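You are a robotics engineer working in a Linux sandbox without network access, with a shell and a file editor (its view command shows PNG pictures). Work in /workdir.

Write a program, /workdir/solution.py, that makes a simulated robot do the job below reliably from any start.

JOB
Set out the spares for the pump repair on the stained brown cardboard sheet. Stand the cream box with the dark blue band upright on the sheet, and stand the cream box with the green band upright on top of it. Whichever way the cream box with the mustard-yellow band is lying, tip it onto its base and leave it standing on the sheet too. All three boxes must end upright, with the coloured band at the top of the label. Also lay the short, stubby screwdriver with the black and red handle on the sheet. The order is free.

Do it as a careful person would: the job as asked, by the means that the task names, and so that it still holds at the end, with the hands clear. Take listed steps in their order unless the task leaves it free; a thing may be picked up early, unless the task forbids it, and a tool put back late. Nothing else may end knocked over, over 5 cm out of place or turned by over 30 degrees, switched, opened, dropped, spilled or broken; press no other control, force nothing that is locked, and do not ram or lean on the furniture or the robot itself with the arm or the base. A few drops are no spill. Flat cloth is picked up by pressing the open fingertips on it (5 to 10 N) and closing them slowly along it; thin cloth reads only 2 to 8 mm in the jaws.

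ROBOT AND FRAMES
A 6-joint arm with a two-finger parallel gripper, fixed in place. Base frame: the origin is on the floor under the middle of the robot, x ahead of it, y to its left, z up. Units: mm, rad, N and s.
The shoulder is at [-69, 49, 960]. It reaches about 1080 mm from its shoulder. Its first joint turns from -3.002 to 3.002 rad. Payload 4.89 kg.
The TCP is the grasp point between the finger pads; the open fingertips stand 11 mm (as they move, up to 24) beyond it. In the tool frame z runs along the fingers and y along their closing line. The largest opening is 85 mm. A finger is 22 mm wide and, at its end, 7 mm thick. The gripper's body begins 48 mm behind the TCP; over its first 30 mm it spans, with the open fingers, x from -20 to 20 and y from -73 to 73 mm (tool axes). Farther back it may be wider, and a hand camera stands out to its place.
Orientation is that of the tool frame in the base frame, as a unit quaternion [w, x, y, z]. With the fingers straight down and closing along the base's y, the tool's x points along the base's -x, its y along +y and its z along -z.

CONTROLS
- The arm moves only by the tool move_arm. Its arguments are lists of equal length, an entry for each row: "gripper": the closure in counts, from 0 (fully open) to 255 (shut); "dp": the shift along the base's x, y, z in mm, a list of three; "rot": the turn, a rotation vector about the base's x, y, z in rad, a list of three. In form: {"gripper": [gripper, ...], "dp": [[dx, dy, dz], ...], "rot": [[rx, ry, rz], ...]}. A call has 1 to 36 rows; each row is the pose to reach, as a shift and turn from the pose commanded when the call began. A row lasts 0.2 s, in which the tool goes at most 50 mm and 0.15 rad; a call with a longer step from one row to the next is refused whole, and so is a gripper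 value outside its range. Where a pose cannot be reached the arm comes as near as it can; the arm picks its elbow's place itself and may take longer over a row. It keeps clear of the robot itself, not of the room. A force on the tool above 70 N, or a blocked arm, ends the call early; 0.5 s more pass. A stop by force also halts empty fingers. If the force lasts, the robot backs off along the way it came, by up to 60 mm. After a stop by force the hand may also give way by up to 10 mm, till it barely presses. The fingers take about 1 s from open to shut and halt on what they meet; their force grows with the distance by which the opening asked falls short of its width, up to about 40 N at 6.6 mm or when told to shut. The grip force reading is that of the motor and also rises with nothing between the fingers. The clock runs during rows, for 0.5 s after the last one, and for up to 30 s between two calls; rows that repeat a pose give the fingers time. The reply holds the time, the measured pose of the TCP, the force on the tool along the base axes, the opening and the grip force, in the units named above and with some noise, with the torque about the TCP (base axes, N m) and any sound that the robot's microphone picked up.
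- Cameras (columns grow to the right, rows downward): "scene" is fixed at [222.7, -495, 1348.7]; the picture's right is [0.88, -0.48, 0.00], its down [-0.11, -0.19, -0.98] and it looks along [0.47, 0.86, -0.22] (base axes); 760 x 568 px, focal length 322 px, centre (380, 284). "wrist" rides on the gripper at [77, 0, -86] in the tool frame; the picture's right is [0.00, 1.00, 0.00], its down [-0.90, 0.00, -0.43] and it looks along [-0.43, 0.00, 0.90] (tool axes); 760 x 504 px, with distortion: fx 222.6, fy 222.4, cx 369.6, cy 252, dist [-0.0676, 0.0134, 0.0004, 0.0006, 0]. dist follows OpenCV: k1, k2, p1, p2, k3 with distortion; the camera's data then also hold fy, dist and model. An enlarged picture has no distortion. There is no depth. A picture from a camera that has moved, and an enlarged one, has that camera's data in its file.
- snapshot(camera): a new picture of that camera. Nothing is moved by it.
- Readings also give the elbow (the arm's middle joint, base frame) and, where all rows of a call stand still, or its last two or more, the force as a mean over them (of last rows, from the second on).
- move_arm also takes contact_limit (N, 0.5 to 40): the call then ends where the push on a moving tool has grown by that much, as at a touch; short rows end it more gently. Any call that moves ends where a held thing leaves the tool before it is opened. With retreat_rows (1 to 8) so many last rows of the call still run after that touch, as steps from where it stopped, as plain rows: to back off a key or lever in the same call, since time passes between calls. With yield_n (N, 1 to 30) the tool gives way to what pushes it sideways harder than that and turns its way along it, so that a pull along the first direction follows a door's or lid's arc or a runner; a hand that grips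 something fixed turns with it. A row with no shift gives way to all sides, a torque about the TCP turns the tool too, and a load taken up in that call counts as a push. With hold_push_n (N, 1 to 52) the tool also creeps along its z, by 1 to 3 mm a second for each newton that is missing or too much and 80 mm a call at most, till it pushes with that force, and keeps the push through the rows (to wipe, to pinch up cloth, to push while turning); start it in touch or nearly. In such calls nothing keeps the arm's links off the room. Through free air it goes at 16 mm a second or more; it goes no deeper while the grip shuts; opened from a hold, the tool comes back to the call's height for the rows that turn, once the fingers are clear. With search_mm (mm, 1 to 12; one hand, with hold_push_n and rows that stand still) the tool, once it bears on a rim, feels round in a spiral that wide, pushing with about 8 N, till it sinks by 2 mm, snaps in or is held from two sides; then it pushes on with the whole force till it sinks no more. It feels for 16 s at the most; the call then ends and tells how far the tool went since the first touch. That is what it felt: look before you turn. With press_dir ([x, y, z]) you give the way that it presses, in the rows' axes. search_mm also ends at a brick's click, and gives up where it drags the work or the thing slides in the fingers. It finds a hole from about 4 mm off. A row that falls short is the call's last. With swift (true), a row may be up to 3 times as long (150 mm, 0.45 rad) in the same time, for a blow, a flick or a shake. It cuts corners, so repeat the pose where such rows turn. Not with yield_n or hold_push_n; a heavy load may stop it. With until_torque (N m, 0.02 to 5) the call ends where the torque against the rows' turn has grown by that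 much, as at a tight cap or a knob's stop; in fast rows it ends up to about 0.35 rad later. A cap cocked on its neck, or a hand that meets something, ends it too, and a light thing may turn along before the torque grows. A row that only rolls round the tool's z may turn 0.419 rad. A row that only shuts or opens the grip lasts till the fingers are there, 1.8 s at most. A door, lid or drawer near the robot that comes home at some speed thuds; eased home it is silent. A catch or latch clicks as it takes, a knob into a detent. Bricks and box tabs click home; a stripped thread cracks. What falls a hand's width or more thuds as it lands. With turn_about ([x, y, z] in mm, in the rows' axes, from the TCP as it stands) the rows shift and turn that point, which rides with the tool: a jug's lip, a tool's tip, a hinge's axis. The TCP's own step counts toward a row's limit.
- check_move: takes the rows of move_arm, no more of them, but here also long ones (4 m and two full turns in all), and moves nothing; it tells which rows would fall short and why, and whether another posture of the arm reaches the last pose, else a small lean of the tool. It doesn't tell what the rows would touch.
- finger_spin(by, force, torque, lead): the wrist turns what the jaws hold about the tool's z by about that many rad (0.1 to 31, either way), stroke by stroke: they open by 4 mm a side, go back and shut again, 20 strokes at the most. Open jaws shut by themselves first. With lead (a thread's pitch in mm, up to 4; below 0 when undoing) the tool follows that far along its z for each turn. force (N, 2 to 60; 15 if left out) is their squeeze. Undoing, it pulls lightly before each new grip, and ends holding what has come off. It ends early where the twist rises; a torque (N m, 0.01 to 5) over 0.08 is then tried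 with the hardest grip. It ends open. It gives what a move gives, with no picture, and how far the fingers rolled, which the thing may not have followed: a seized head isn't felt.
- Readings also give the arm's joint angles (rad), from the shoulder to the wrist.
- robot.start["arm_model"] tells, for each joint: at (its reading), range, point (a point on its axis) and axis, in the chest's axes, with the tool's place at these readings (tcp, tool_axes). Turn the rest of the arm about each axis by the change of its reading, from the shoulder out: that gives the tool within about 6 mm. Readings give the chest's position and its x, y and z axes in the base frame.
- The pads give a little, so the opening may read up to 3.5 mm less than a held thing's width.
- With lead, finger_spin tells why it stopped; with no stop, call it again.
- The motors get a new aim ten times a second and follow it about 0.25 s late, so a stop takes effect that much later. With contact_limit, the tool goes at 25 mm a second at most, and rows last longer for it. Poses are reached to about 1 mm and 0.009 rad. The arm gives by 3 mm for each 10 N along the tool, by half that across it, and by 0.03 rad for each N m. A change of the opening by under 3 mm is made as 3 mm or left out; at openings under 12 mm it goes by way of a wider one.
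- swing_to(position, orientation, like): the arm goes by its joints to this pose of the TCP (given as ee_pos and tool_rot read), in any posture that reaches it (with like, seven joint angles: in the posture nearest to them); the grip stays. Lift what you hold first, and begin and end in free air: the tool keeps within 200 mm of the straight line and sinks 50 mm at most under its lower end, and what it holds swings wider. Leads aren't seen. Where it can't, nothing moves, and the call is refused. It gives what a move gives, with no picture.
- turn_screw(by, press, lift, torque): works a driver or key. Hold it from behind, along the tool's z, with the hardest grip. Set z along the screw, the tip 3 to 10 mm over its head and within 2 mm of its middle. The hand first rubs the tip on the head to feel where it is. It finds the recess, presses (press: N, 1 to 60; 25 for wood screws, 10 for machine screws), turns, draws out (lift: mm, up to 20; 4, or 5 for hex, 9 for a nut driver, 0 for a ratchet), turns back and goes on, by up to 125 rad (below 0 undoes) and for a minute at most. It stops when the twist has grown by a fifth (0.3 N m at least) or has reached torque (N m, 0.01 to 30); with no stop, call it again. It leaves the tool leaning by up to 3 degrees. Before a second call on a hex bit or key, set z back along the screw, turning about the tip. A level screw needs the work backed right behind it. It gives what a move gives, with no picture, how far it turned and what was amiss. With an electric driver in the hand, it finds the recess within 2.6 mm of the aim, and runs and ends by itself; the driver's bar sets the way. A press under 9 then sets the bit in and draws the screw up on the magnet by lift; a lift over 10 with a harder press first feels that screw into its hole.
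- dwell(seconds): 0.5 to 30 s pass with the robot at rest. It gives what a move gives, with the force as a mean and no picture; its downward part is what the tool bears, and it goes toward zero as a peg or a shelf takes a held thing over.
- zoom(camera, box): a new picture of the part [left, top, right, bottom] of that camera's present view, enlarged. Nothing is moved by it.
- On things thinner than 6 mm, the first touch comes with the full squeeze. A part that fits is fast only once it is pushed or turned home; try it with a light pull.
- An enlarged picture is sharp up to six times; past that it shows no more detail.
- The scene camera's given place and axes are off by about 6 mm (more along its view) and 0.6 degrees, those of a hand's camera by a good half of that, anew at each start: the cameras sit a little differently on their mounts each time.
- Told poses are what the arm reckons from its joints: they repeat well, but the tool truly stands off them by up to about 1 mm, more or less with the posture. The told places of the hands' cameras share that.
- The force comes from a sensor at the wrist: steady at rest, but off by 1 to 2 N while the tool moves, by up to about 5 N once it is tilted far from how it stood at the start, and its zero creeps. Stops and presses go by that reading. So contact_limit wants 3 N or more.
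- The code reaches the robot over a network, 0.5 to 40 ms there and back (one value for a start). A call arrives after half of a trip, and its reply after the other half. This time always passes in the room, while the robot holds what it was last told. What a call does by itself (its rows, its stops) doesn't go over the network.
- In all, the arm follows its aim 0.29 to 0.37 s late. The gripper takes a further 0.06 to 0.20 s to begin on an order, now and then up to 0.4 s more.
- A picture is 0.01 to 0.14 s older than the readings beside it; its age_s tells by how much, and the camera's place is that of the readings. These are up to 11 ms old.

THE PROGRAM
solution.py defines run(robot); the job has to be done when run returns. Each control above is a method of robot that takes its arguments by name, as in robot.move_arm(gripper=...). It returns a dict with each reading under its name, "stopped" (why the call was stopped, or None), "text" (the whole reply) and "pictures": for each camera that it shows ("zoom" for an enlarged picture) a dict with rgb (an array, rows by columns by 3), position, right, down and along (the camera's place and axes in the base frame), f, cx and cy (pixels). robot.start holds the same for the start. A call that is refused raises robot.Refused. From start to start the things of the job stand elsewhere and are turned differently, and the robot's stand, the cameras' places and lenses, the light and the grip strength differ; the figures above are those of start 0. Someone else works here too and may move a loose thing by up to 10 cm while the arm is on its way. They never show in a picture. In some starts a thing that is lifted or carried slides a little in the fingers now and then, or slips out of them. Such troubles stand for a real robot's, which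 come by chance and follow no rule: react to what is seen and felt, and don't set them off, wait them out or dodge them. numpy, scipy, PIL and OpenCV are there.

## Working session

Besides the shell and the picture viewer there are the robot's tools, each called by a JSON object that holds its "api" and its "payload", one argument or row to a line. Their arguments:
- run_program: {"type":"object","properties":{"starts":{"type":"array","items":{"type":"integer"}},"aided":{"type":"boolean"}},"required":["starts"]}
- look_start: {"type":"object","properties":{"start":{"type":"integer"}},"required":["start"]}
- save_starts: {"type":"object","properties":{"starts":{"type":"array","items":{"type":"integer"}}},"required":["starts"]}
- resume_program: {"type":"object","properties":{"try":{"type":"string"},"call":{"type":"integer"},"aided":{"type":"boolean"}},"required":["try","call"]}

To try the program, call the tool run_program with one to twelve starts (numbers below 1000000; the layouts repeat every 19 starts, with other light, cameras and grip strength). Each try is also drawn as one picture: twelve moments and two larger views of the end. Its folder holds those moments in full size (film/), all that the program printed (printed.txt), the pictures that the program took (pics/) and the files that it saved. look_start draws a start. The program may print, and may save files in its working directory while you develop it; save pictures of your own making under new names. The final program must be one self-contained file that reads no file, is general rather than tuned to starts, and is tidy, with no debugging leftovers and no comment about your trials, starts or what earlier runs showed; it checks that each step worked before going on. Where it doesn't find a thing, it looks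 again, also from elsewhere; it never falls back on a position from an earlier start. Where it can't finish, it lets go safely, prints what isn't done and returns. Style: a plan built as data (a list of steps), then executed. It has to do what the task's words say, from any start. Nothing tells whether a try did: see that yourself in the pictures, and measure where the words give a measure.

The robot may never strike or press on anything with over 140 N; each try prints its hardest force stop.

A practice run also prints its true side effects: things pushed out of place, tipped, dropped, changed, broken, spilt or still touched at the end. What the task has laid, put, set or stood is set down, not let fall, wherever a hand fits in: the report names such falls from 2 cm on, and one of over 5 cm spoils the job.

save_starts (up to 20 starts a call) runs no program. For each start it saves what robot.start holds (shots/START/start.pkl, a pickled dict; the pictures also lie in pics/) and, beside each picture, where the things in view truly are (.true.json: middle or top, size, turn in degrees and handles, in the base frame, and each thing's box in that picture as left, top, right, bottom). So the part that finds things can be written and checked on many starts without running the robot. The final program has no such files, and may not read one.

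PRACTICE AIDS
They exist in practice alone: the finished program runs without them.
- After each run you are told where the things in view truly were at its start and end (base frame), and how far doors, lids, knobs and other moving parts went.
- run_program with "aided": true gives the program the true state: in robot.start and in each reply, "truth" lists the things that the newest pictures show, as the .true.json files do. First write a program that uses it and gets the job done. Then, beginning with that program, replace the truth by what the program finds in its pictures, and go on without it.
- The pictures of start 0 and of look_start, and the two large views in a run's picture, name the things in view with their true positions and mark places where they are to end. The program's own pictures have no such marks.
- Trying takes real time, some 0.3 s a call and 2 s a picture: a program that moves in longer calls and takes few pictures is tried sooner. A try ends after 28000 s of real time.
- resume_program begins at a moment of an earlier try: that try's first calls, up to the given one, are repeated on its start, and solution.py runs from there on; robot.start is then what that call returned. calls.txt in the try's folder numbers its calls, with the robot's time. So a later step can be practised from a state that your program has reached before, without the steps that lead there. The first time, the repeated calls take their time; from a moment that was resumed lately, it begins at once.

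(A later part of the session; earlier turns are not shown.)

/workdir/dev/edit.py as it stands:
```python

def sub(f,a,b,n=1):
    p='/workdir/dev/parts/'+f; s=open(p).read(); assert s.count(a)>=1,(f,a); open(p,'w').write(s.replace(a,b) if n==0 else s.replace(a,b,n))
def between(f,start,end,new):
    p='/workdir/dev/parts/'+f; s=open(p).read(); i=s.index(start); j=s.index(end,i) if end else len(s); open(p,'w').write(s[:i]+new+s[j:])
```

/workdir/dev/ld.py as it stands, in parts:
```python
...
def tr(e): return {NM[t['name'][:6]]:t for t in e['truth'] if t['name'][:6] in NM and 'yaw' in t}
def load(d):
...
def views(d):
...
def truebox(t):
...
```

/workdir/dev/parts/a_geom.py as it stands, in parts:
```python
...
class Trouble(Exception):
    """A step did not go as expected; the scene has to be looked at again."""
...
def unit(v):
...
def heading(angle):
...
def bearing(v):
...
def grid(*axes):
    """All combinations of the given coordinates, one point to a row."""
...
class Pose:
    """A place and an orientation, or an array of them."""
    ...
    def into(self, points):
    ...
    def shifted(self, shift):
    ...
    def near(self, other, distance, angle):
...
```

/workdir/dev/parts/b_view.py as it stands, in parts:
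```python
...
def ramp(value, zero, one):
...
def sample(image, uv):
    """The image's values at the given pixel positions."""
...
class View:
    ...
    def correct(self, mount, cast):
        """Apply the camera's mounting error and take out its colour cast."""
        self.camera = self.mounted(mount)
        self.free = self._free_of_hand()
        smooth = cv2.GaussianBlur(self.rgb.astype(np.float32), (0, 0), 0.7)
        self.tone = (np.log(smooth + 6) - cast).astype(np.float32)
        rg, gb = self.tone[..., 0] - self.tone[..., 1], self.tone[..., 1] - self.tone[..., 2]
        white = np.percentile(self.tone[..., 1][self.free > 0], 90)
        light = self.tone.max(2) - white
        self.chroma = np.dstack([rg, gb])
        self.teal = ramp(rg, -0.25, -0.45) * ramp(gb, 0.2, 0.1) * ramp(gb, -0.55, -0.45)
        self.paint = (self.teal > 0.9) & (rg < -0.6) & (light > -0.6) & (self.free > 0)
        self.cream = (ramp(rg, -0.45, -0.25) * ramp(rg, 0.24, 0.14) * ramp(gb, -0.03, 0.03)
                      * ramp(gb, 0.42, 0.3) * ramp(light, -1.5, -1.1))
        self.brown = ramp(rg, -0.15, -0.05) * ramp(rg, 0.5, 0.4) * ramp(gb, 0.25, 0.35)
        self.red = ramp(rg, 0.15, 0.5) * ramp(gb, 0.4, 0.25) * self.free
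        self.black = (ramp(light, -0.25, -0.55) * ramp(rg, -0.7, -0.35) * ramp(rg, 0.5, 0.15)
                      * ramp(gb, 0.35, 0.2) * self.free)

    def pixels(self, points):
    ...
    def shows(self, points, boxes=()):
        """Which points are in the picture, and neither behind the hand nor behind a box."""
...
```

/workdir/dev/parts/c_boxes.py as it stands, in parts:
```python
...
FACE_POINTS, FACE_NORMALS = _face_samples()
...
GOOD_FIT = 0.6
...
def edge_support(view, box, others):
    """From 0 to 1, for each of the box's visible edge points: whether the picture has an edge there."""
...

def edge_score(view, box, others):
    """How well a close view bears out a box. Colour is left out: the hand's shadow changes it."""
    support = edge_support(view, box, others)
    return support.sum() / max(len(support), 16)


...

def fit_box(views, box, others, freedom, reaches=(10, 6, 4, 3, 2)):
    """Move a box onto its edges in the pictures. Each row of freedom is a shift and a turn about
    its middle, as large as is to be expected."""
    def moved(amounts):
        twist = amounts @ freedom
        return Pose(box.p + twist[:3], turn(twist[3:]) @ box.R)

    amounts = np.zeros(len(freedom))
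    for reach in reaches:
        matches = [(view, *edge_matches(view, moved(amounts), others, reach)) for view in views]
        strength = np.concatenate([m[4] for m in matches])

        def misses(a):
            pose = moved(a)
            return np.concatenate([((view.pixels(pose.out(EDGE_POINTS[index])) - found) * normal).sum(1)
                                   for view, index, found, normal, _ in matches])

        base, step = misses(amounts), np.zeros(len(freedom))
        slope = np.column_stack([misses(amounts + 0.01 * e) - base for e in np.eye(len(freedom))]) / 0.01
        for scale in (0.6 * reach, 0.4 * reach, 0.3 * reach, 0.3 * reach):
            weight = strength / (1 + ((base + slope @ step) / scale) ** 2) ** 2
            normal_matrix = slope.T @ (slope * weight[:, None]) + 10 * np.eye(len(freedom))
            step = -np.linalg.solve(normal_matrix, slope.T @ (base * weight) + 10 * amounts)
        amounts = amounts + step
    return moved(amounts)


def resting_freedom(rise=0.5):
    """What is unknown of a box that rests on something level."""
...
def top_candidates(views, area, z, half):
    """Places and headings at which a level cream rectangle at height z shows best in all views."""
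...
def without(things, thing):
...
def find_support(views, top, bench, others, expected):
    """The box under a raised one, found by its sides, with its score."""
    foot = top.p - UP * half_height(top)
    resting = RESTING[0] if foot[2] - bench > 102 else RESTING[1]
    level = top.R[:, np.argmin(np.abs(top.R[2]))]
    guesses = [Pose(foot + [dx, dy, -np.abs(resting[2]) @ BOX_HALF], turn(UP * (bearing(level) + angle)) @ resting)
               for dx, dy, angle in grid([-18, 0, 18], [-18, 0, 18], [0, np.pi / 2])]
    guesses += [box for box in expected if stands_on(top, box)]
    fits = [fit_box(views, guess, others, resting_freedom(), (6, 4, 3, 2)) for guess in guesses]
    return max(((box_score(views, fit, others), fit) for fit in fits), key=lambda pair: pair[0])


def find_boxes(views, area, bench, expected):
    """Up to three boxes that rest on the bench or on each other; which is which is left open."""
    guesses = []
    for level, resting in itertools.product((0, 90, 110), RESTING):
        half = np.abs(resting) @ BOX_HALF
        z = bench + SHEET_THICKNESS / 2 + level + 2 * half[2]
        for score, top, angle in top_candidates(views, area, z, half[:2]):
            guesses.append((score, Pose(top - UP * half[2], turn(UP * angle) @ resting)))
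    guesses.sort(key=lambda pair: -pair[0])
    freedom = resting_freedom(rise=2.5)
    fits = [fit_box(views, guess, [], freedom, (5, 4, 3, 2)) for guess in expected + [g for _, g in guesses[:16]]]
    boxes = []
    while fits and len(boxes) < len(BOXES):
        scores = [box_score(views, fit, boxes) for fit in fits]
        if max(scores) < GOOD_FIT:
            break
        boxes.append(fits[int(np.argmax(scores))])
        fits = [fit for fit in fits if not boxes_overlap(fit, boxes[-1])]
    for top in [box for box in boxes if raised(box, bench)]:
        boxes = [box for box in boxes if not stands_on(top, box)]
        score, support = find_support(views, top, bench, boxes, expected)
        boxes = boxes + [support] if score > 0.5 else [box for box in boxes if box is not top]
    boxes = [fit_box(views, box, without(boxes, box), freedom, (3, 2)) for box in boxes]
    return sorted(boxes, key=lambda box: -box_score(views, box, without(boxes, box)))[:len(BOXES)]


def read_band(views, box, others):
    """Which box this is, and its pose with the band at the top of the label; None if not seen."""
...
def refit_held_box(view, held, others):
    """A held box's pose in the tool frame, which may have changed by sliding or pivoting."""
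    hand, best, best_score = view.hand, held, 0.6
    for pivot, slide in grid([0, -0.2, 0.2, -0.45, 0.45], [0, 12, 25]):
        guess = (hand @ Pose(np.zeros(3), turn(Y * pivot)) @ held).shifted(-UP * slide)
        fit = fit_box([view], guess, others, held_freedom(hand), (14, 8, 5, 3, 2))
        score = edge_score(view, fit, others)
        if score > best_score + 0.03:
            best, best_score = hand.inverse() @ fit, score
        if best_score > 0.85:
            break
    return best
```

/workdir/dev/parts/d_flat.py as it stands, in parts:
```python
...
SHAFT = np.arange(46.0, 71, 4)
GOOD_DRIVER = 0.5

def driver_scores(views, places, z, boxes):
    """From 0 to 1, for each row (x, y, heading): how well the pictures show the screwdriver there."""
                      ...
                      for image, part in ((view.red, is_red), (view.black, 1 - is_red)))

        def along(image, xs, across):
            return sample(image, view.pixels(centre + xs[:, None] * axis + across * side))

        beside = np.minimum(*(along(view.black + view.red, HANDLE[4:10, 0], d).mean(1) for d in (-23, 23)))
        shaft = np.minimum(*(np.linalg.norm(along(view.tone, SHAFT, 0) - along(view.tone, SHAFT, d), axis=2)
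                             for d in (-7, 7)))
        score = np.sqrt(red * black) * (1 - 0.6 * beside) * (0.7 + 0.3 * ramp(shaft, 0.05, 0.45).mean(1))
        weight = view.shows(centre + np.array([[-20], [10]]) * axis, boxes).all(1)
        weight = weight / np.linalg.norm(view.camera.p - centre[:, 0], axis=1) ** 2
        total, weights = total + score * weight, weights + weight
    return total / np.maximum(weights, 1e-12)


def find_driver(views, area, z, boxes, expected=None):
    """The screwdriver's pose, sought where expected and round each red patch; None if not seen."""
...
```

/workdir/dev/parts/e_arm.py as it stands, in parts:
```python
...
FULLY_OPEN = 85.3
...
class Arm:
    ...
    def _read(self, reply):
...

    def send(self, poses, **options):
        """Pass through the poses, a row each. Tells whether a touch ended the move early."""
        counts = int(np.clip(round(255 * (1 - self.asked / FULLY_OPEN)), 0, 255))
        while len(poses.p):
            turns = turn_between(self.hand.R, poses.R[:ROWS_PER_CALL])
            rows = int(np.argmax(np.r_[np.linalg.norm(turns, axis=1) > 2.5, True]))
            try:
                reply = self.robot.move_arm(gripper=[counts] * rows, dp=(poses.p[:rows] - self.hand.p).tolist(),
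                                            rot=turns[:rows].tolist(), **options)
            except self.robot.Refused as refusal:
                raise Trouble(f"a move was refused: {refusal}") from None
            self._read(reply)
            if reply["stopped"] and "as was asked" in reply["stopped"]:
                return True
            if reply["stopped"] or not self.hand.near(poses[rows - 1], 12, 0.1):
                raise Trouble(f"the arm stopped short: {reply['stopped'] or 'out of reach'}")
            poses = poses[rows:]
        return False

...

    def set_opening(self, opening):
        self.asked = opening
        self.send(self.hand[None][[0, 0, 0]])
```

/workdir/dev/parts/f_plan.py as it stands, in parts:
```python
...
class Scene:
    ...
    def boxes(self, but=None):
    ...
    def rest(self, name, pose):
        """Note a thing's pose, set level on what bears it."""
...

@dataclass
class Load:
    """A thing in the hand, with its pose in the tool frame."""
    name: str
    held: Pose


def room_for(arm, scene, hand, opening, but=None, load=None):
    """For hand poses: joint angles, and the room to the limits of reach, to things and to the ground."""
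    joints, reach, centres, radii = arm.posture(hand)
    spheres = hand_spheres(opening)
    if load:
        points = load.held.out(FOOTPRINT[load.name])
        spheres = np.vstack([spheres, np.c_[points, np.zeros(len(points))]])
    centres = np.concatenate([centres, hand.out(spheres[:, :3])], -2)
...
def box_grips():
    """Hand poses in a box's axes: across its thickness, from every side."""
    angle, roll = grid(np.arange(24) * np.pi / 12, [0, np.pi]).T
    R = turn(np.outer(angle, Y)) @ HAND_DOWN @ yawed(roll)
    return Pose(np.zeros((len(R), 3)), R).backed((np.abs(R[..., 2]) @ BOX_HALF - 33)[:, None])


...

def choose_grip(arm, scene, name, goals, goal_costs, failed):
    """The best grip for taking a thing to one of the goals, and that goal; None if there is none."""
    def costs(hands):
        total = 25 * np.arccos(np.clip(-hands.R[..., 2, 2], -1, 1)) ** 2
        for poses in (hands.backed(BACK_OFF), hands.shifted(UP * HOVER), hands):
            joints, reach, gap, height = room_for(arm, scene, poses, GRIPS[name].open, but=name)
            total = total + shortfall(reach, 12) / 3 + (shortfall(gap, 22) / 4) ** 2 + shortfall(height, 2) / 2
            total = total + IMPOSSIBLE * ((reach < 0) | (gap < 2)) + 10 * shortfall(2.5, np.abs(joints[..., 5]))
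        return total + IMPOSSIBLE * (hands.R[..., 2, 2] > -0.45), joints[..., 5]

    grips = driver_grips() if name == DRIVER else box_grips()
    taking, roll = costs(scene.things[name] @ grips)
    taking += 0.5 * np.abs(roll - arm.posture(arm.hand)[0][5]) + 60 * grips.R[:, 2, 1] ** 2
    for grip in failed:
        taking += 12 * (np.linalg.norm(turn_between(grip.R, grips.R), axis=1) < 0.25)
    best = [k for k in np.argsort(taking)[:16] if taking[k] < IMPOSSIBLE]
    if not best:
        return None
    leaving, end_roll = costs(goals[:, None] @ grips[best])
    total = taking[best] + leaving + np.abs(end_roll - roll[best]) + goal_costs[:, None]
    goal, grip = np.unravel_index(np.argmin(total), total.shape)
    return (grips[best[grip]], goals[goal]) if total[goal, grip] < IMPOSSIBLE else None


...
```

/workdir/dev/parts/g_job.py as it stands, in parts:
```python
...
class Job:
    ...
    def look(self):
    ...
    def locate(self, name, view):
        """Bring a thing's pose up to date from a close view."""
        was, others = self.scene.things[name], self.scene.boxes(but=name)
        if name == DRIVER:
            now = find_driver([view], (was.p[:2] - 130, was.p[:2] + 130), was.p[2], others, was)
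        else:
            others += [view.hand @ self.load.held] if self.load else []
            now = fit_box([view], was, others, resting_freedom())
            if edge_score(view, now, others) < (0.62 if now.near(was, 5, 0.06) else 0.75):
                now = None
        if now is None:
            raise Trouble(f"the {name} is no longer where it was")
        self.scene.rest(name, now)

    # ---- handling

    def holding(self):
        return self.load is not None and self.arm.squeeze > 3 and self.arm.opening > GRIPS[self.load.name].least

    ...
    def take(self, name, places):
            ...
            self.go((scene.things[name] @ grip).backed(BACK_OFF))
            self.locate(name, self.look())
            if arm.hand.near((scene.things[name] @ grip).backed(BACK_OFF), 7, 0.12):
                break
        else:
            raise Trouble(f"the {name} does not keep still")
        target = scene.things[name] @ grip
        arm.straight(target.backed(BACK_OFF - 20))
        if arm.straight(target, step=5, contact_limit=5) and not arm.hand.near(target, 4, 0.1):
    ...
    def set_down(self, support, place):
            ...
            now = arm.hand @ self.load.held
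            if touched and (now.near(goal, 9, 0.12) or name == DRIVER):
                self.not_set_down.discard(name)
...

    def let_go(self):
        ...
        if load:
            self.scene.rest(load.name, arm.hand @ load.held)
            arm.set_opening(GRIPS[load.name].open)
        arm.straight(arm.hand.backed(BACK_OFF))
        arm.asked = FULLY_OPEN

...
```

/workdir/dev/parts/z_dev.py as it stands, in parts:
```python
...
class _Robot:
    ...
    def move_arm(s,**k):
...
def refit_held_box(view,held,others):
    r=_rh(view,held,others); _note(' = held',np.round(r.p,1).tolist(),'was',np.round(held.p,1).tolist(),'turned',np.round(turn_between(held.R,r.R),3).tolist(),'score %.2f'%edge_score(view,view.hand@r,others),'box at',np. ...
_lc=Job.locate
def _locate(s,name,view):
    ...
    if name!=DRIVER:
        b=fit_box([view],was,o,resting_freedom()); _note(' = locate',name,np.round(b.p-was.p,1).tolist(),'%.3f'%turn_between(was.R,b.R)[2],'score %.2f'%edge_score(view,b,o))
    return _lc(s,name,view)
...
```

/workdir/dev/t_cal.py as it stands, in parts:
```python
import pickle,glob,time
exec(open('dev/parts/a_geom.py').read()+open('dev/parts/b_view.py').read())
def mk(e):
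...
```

View /tmp/m.png

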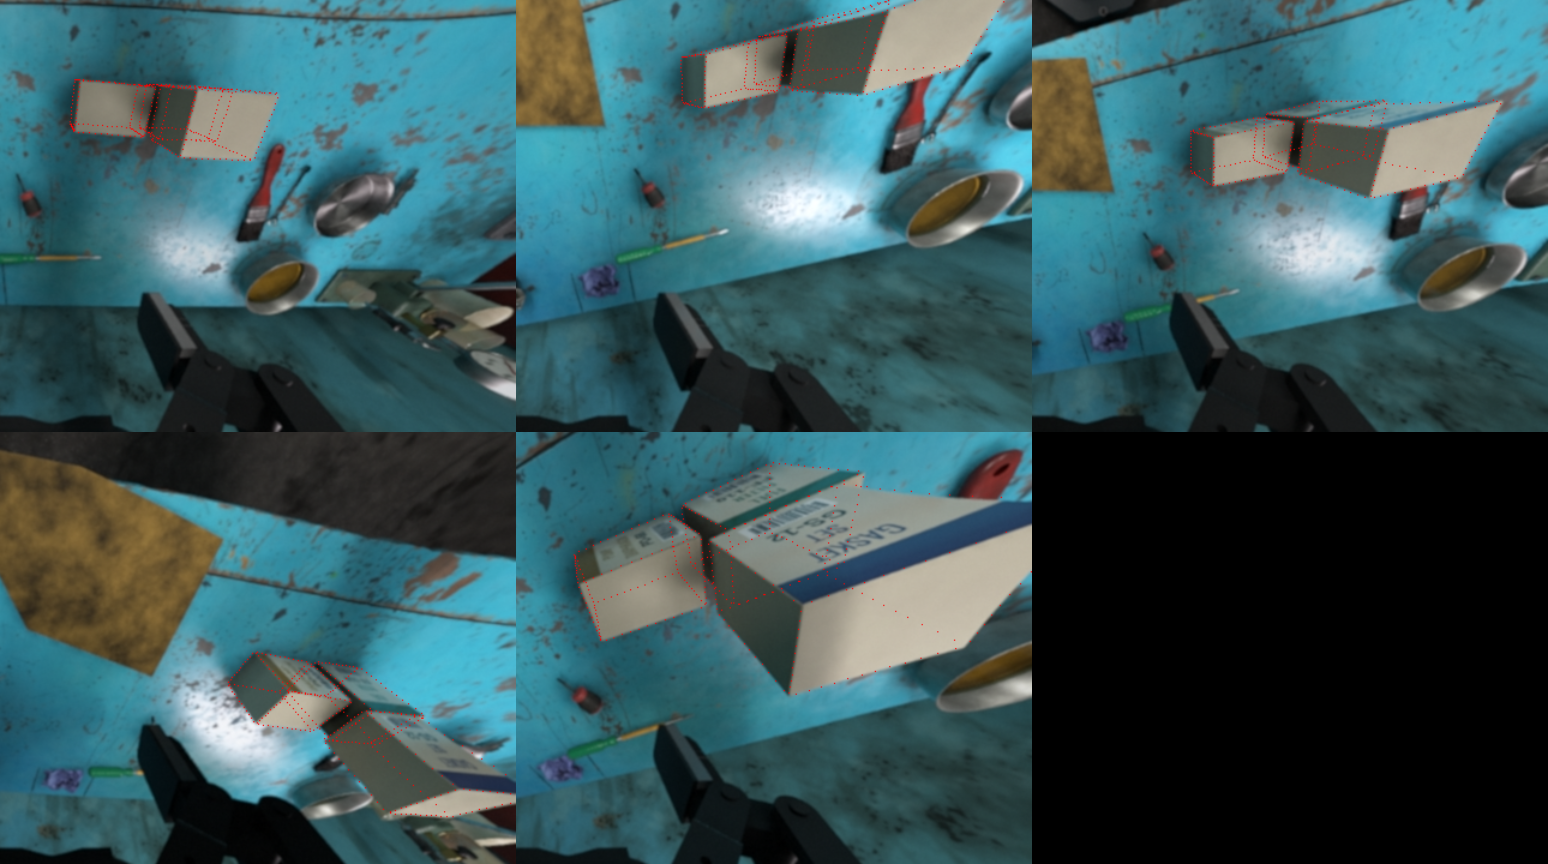

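```bash
cd /workdir && python - <<'EOF'
exec(open('/workdir/dev/edit.py').read())
between('c_boxes.py','def edge_score','def fit_box','''def edge_score(views, box, others):
    """How well the pictures bear out a box's edges alone, for where shadows hide its colour."""
    support = np.concatenate([edge_support(view, box, others) for view in views])
    return support.sum() / max(len(support), 16)


def box_score(views, box, others):
    """From 0 to 1: how well the pictures bear out the box's edges and its cream faces."""
    faces, points = [], box.out(FACE_POINTS)
    for view in views:
        facing = (unit(box.into(view.camera.p) - FACE_POINTS) * FACE_NORMALS).sum(1)
        seen = (facing > 0.25) & view.shows(points, others)
        printed_or_shaded = np.maximum(np.abs(FACE_NORMALS[seen, 1]), FACE_NORMALS[seen] @ box.R[2] < 0.5)
        faces.extend(np.minimum(sample(view.cream, view.pixels(points[seen])) + 0.5 * printed_or_shaded, 1))
    return edge_score(views, box, others) * ramp(np.mean(faces), 0.3, 0.9) if len(faces) >= 10 else 0.0


''')
sub('c_boxes.py','return max(((box_score(views, fit, others), fit)','return max(((edge_score(views, fit, others), fit)')
sub('c_boxes.py','if score > 0.5 else','if score > GOOD_FIT else')
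sub('c_boxes.py','edge_score(view, fit, others)','edge_score([view], fit, others)')
sub('z_dev.py',"edge_score(view,view.hand@r,others)","edge_score([view],view.hand@r,others)")
sub('z_dev.py',"edge_score(view,b,o)","edge_score([view],b,o)")
sub('b_view.py','''        self.red = ''','''        self.backdrop = np.max([self.teal, self.brown * ramp(light, -1.6, -1.2), ramp(light, -0.4, -0.2)], 0)
        self.red = ''')
sub('d_flat.py','''        score = np.sqrt(red * black) * (1 - 0.6 * beside) * (0.7 + 0.3 * ramp(shaft, 0.05, 0.45).mean(1))
''','''        around = view.pixels(centre + AROUND_DRIVER)
        on_bench = sample(view.backdrop * view.free, around).sum(1) / (sample(view.free, around).sum(1) + 1e-6)
        score = (np.sqrt(red * black) * (1 - 0.6 * beside) * ramp(on_bench, 0.3, 0.6)
                 * (0.7 + 0.3 * ramp(shaft, 0.05, 0.45).mean(1)))
''')
sub('d_flat.py','GOOD_DRIVER = 0.5','AROUND_DRIVER = 48 * heading(np.arange(16) * np.pi / 8) - UP * DRIVER_RADIUS\nGOOD_DRIVER = 0.5')
sub('f_plan.py',"@ BOX_HALF - 33)","@ BOX_HALF - 20)")
sub('f_plan.py','''"""Hand poses in a box's axes: across its thickness, from every side."""''','''"""Hand poses in a box's axes: across its thickness, from every side, no deeper than the pads."""''')
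between('f_plan.py','@dataclass\nclass Grip:','def choose_grip','''@dataclass
class Grip:
    """The openings for a thing: on the way in, to touch it lightly, and the least to ask; and the
    squeeze in N that holds it unharmed."""
    open: float
    touching: float
    least: float
    squeeze: float


GRIPS = {DRIVER: Grip(52, 31, 24, 18), **dict.fromkeys(BOXES, Grip(FULLY_OPEN, 67.3, 62, 9))}


''')
between('e_arm.py','    def set_opening',None,'''    def set_opening(self, opening):
        self.asked = opening
        self._read(self.robot.move_arm(gripper=[self.counts()] * 3, dp=[[0, 0, 0]] * 3, rot=[[0, 0, 0]] * 3))

    def close(self, grip):
        """Shut the fingers until they press as hard as wanted. The gripper makes no small changes,
        so each tighter try starts from a wider opening."""
        self.set_opening(grip.touching)
        for _ in range(3):
            if self.squeeze > 0.75 * grip.squeeze or self.asked <= grip.least:
                return
            more = max(self.opening - self.asked, 1) * (grip.squeeze / max(self.squeeze, 0.1) - 1)
            tighter = max(self.asked - min(more, 3), grip.least)
            self.set_opening(self.opening + 4)
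            self.set_opening(tighter)


''')
sub('e_arm.py','''        counts = int(np.clip(round(255 * (1 - self.asked / FULLY_OPEN)), 0, 255))
''','')
sub('e_arm.py','gripper=[counts] * rows, dp=(poses.p[:rows] - self.hand.p).tolist(),\n                                            rot=turns[:rows].tolist(), **options)','gripper=[self.counts()] * rows, rot=turns[:rows].tolist(),\n                                            dp=(poses.p[:rows] - self.hand.p).tolist(), **options)')
sub('e_arm.py','    def send(self','''    def counts(self):
        return int(np.clip(round(255 * (1 - self.asked / FULLY_OPEN)), 0, 255))

    def send(self''')
sub('g_job.py','if edge_score(view, now, others)','if edge_score([view], now, others)')
sub('g_job.py','''        self.locate(name, self.look())
        if not arm.hand.near(scene.things[name] @ grip, 9, 0.25):
            raise Trouble(f"the {name} is not between the fingers")
        arm.set_opening(GRIPS[name].shut)
        if arm.squeeze < 9:
            arm.set_opening(GRIPS[name].shut - 3)
''','''        if not self.still_there(name, self.look()):
            self.failed_grips[name].append(grip)
            raise Trouble(f"the {name} is not between the fingers")
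        arm.close(GRIPS[name])
''')
sub('g_job.py','    # ---- handling','''    def still_there(self, name, view):
        was, others = self.scene.things[name], self.scene.boxes(but=name)
        if name == DRIVER:
            places = np.r_[was.p[:2], bearing(was.R[:, 0])] + grid([-3, 0, 3], [-3, 0, 3], [0])
            return driver_scores([view], places, was.p[2], others).max() > 0.7 * GOOD_DRIVER
        now = fit_box([view], was, others, resting_freedom())
        return now.near(was, 8, 0.12) and edge_score([view], now, others) > GOOD_FIT

    # ---- handling''')
sub('g_job.py','self.arm.squeeze > 3 and self.arm.opening > GRIPS[self.load.name].least','self.arm.squeeze > 2.5 and self.arm.opening > self.arm.asked + 0.5')
sub('g_job.py','''            self.scene.rest(load.name, arm.hand @ load.held)
            arm.set_opening(GRIPS[load.name].open)
''','''            self.scene.rest(load.name, arm.hand @ load.held)
        if arm.asked < FULLY_OPEN:
            arm.set_opening(min(arm.opening + 18, FULLY_OPEN))
''')
sub('g_job.py','''            if touched and (now.near(goal, 9, 0.12) or name == DRIVER):''','''            if touched and (now.near(goal, 12, 0.12) or name == DRIVER):''')
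EOF
cat > dev/t_find.py <<'EOF'
exec(open('/workdir/dev/ld.py').read())
import re
for d in sys.argv[1:]:
    L,view=views(d)
    for l in open(f'/workdir/runs/{d}/dev.txt'):
        m=re.search(r'= find_boxes \[(.*?)\]',l)
        if not m or 'V?' in l: continue
        idx=[int(x) for x in re.findall(r'V(\d+)',m.group(1))]; V=[view(i) for i in idx]
        T={}
        for e in L[:idx[-1]+1]: T.update(tr(e))
        c=np.array(T[SHEET]['centre'][:2]); area=(c-[900,750],c+[750,1050]); z=L[-1]['bench']
        B=find_boxes(V,area,z,[]); out=[]
        for n in BOXES:
            b=min(B,key=lambda b:np.linalg.norm(b.p-T[n]['centre'])); e=np.linalg.norm(b.p-T[n]['centre']); r=read_band(V,b,without(B,b))
            out.append('%s%.0f%s'%(n[0],e,'' if r and r[0]==n else '?' if not r else 'WRONG'))
        D=find_driver(V,area,z+19,B)
        if D:
            e=np.linalg.norm(D.out(DRIVER_MIDDLE)[:2]-T[DRIVER]['centre'][:2]); s=driver_scores(V,np.array([[*D.p[:2],bearing(D.R[:,0])]]),z+19,B)[0]
        print(d,idx[-1],len(B),*out,'drv %.0f s%.2f'%(e,s) if D else 'nodrv',flush=True)
EOF
(python dev/t_find.py 010_start5 010_start6 010_start2 > /tmp/a.txt 2>&1 &  python dev/t_find.py 010_start8 010_start7 010_start4 009_start1 009_start3 > /tmp/b.txt 2>&1; wait); cat /tmp/a.txt /tmp/b.txt
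```

```text
010_start5 4 3 b1 g1 y2 drv 3 s0.63
010_start5 12 3 b2 g14? y2 drv 5 s0.61
010_start5 20 3 b1 g1 y2 drv 1 s0.88
010_start5 29 3 b1 g2 y2 drv 1 s0.92
010_start5 38 3 b1 g2 y1 drv 1 s0.96
010_start5 47 3 b1 g0 y1 drv 1 s0.92
010_start6 6 3 b3 g3 y2 drv 2 s0.64
010_start6 9 3 b3 g3 y2 drv 3 s0.71
010_start6 13 3 b3 g17 y2 drv 3 s0.70
010_start6 17 3 b3 g3 y2 drv 1 s0.61
010_start6 26 3 b3 g17 y2 drv 2 s0.86
010_start6 35 3 b4 g3 y1 drv 2 s0.82
010_start6 40 3 b4 g3 y3? drv 2 s0.82
010_start6 45 3 b4 g3 y5WRONG drv 2 s0.82
010_start6 49 3 b4 g3 y5WRONG drv 2 s0.82
010_start6 72 3 b4 g3 y3 drv 2 s0.82
010_start6 78 2 b4 g3 y244WRONG drv 2 s0.81
010_start6 82 2 b2 g3 y244WRONG drv 2 s0.84
010_start6 86 3 b2 g2 y3 drv 1 s0.83
010_start6 97 3 b5 g3 y2 drv 44 s0.78
010_start6 106 3 b4 g2 y2 drv 2 s0.76
010_start6 111 3 b4 g2 y2 drv 2 s0.77
010_start6 120 3 b4 g3 y4 drv 3 s0.76
010_start6 129 3 b4 g4 y5 drv 4 s0.78
010_start2 5 3 b2 g1 y2 drv 0 s0.63
010_start2 10 3 b3 g2 y3 drv 1 s0.62
010_start2 19 3 b2 g2 y2 drv 1 s0.83
010_start2 28 3 b2 g2 y2 drv 5 s0.80
010_start2 37 3 b2 g2 y1 drv 44 s0.83
010_start2 43 3 b3 g2 y1 drv 2 s0.90
010_start2 52 3 b2 g1 y1 drv 1 s0.85
010_start8 4 3 b1 g0 y1 drv 4 s0.62
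010_start8 12 1 b155WRONG g116WRONG y2 drv 4 s0.64
010_start8 16 3 b5 g2 y2 drv 3 s0.66
010_start8 25 3 b1 g1 y2 drv 2 s0.86
010_start8 34 3 b1 g1 y2 drv 2 s0.81
010_start8 43 3 b3 g1 y1 drv 3 s0.79
010_start8 53 3 b2 g1 y1 drv 2 s0.70
010_start7 4 3 b2 g2 y2 drv 1 s0.70
010_start7 13 3 b1 g1 y2 drv 1 s0.86
010_start7 22 3 b1 g2 y2 drv 1 s0.86
010_start7 32 3 b1 g2 y2 drv 1 s0.86
010_start7 41 3 b2 g1 y2 drv 1 s0.84
010_start4 4 3 b1 g1 y1 drv 4 s0.65
010_start4 13 3 b1 g1 y1 drv 2 s0.88
010_start4 22 3 b1 g1 y1 drv 2 s0.85
010_start4 31 3 b1 g1 y1 drv 3 s0.89
010_start4 40 3 b2 g1 y1 drv 1 s0.86
009_start1 4 3 b2WRONG g3 y3? drv 3 s0.67
009_start1 8 3 b2 g2 y2? drv 3 s0.61
009_start1 13 3 b1 g1 y2? drv 5 s0.60
009_start1 18 3 b1 g3 y2? drv 5 s0.60
009_start1 28 3 b3WRONG g4 y3? drv 1 s0.88
009_start1 32 3 b1 g1 y2? drv 1 s0.84
009_start1 36 3 b1 g1 y2? drv 1 s0.81
009_start1 45 3 b2 g1 y1 drv 0 s0.88
009_start1 51 3 b2 g1 y1 drv 0 s0.88
009_start1 59 3 b1 g2 y2 drv 1 s0.87
009_start1 63 3 b1 g2 y2 drv 2 s0.87
009_start1 72 3 b2 g1 y1 drv 1 s0.88
009_start3 4 1 b156WRONG g117WRONG y1 drv 1 s0.60
009_start3 7 3 b1 g1 y1 drv 1 s0.60
009_start3 16 3 b0 g0 y1 drv 0 s0.85
009_start3 25 3 b2 g1 y1 drv 1 s0.88
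009_start3 34 3 b2 g1 y1 drv 1 s0.90
009_start3 43 3 b2 g2 y1 drv 2 s0.84
```

```bash
cd /workdir && cat > dev/t_b7.py <<'EOF'
exec(open('/workdir/dev/ld.py').read())
def tints(V,box,others):
    out=[]
    for k,half_turn in enumerate(HALF_TURNS):
        pose=Pose(box.p, box.R @ half_turn)
        for j,view in enumerate(V):
            band, label = (sample(view.chroma, view.pixels(points[view.shows(points, others)])) for points in (pose.out(BAND_POINTS), pose.out(LABEL_POINTS)))
            rims = pose.out(grid([0], [-BOX_HALF[1]], [38, 55])); width = np.linalg.norm(np.subtract(*view.pixels(rims)))
            if unit(rims[0] - view.camera.p) @ pose.R[:, 1] > 0.2 and width > 2 and min(len(band), len(label)) >= 8:
                out.append((k,j,round(float(width),1),np.round(np.median(band, 0) - np.median(label, 0),2).astype(float).round(2).tolist()))
    return out
ims=[]
for d,idx in (('009_start3',range(5)),('010_start8',(10,11,12)),('009_start1',range(5)),('010_start5',(10,11,12)),('010_start6',(24,25,26))):
    L,view=views(d); T=tr(L[0]); B={n:truebox(T[n]) for n in BOXES}; V=[view(i) for i in idx]; z=L[-1]['bench']; F={}
    print(d)
    for n,b in B.items():
        o=[x for m,x in B.items() if m!=n]
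        f=F[n]=fit_box(V,b.shifted(UP*(z-760)),o,resting_freedom(2.5),(5,4,3,2))
        print('  ',n[:4],np.round(f.p-b.p,1),'%.2f %.2f'%(box_score(V,f,o),edge_score(V,f,o)),tints(V,f,o))
    s,b=find_support(V,F[BLUE],z,[F[BLUE],F[YELLOW]],[]); print('   support',s,b.p-B[GREEN].p)
    c=B[BLUE].p[:2]
    print('   top',[(round(float(s),2),np.round(p[:2]-c).tolist()) for s,p,a in top_candidates(V,(c-300,c+300),z+222.5,np.array([45,35.]))])
    if len(ims)<9: ims+=[cv2.resize(v.rgb,None,fx=.66,fy=.66) for v in V[-3:]]
cv2.imwrite('/tmp/m.png',np.vstack([np.hstack(ims[i:i+3]) for i in (0,3,6)])[...,::-1])
EOF
python dev/t_b7.py
```

```text
009_start3
   blue [-0.4  1.  -1.1] 0.86 0.89 [(0, 0, 6.0, [-0.29, -0.29]), (0, 1, 10.1, [-0.26, -0.27]), (0, 2, 20.2, [-0.37, -0.27]), (0, 3, 17.1, [-0.28, -0.5]), (0, 4, 18.5, [-0.26, -0.49]), (2, 0, 4.1, [-0.05, -0.01]), (2, 1, 6.7, [-0.04, -0.01]), (2, 2, 10.7, [-0.05, -0.02]), (2, 3, 11.2, [-0.07, -0.06]), (2, 4, 12.0, [-0.07, -0.05])]
   gree [-0.1  0.8 -1.2] 0.71 0.89 [(0, 0, 4.0, [-0.27, 0.01]), (0, 1, 6.5, [-0.4, -0.01]), (0, 2, 10.3, [-0.54, -0.04]), (0, 3, 10.9, [-0.56, 0.05]), (0, 4, 11.7, [-0.7, -0.02]), (2, 0, 2.9, [-0.06, -0.05]), (2, 1, 4.7, [-0.01, -0.03]), (2, 2, 6.9, [0.01, -0.02]), (2, 3, 8.2, [0.0, -0.04]), (2, 4, 8.1, [0.03, -0.04])]
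   yell [ 0.1 -0.2  0.1] 0.94 0.94 [(0, 0, 7.7, [-0.02, 0.14]), (0, 1, 8.0, [0.07, 0.18]), (0, 2, 9.7, [0.09, 0.19]), (0, 3, 8.7, [0.18, 0.48]), (0, 4, 12.6, [0.18, 0.47]), (2, 0, 7.4, [0.02, -0.06]), (2, 1, 8.0, [-0.07, -0.07]), (2, 2, 9.9, [-0.06, -0.06]), (2, 3, 8.7, [-0.04, -0.07]), (2, 4, 15.0, [-0.05, -0.07])]
   support 0.8907924116007035 [-0.16204276  1.02198572 -1.15488434]
   top [(0.28, [8.0, -8.0])]
010_start8
   blue [-0.2  0.6  0.1] 0.00 1.00 []
   gree [-0.9  0.9  0.2] 0.00 0.06 []
   yell [-1.   0.8  0.6] 0.93 0.93 [(0, 1, 17.9, [0.14, 0.36]), (0, 2, 16.9, [0.17, 0.35]), (2, 1, 37.3, [-0.03, -0.05])]
   support 0.5374783963138168 [26.3229182  -8.64171939  0.09925764]
   top []
009_start1
   blue [-0.5 -0.9  1.5] 0.98 0.98 [(0, 4, 11.8, [-0.5, -0.19])]
   gree [-0.1 -0.2  2.5] 0.49 0.87 [(0, 3, 17.2, [-0.63, -0.04]), (2, 3, 9.6, [-0.0, -0.03])]
   yell [-0.4 -1.1  2.3] 0.96 0.96 [(0, 3, 9.4, [0.06, 0.13]), (2, 3, 10.0, [-0.07, -0.07])]
   support 0.8916742836679329 [-0.66749823  0.5662603   1.48248656]
   top [(0.86, [0.0, -4.0]), (0.29, [20.0, -24.0]), (0.26, [36.0, -48.0]), (0.26, [-16.0, 16.0]), (0.24, [52.0, -72.0])]
010_start5
   blue [ 0.4 -0.2  0.1] 0.88 0.88 [(0, 2, 17.2, [-0.31, -0.51]), (2, 2, 11.2, [-0.04, -0.03])]
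   gree [ 1.3  1.3 -0.1] 0.88 0.93 [(0, 2, 11.1, [-0.77, 0.05]), (2, 2, 7.9, [-0.01, -0.06])]
   yell [1.2 0.2 0.2] 0.93 0.93 [(0, 1, 13.8, [0.16, 0.34]), (0, 2, 12.3, [0.14, 0.4]), (2, 1, 21.6, [-0.07, -0.07]), (2, 2, 14.9, [-0.03, -0.06])]
   support 0.7939201329586181 [13.28297026  2.40167498  0.04391199]
   top [(0.86, [0.0, -4.0]), (0.58, [-12.0, -180.0]), (0.49, [-32.0, -108.0]), (0.4, [8.0, -204.0]), (0.38, [-24.0, -84.0])]
010_start6
   blue [ 0.1 -1.  -2.8] 0.94 0.94 [(0, 1, 16.7, [-0.29, -0.14]), (0, 2, 31.2, [-0.48, -0.34]), (2, 0, 14.3, [-0.09, -0.04]), (2, 2, 11.5, [-0.04, -0.03])]
   gree [-0.1 -2.  -2.2] 0.74 0.92 [(0, 0, 13.7, [-0.49, -0.04]), (0, 2, 11.6, [-0.68, -0.03]), (2, 0, 8.4, [0.07, -0.02]), (2, 2, 6.2, [-0.07, -0.06])]
   yell [ 0.2 -0.9 -1.8] 0.96 0.96 [(0, 0, 9.1, [0.06, 0.13]), (0, 2, 13.4, [0.05, 0.17]), (2, 0, 9.4, [-0.09, -0.08]), (2, 2, 16.6, [-0.03, -0.05])]
   support 0.7504664829968017 [ 10.97646092 -12.70215944  -2.80694861]
   top [(0.85, [0.0, -4.0]), (0.41, [40.0, 224.0]), (0.31, [20.0, 240.0]), (0.27, [-16.0, 16.0]), (0.27, [8.0, -28.0])]
```

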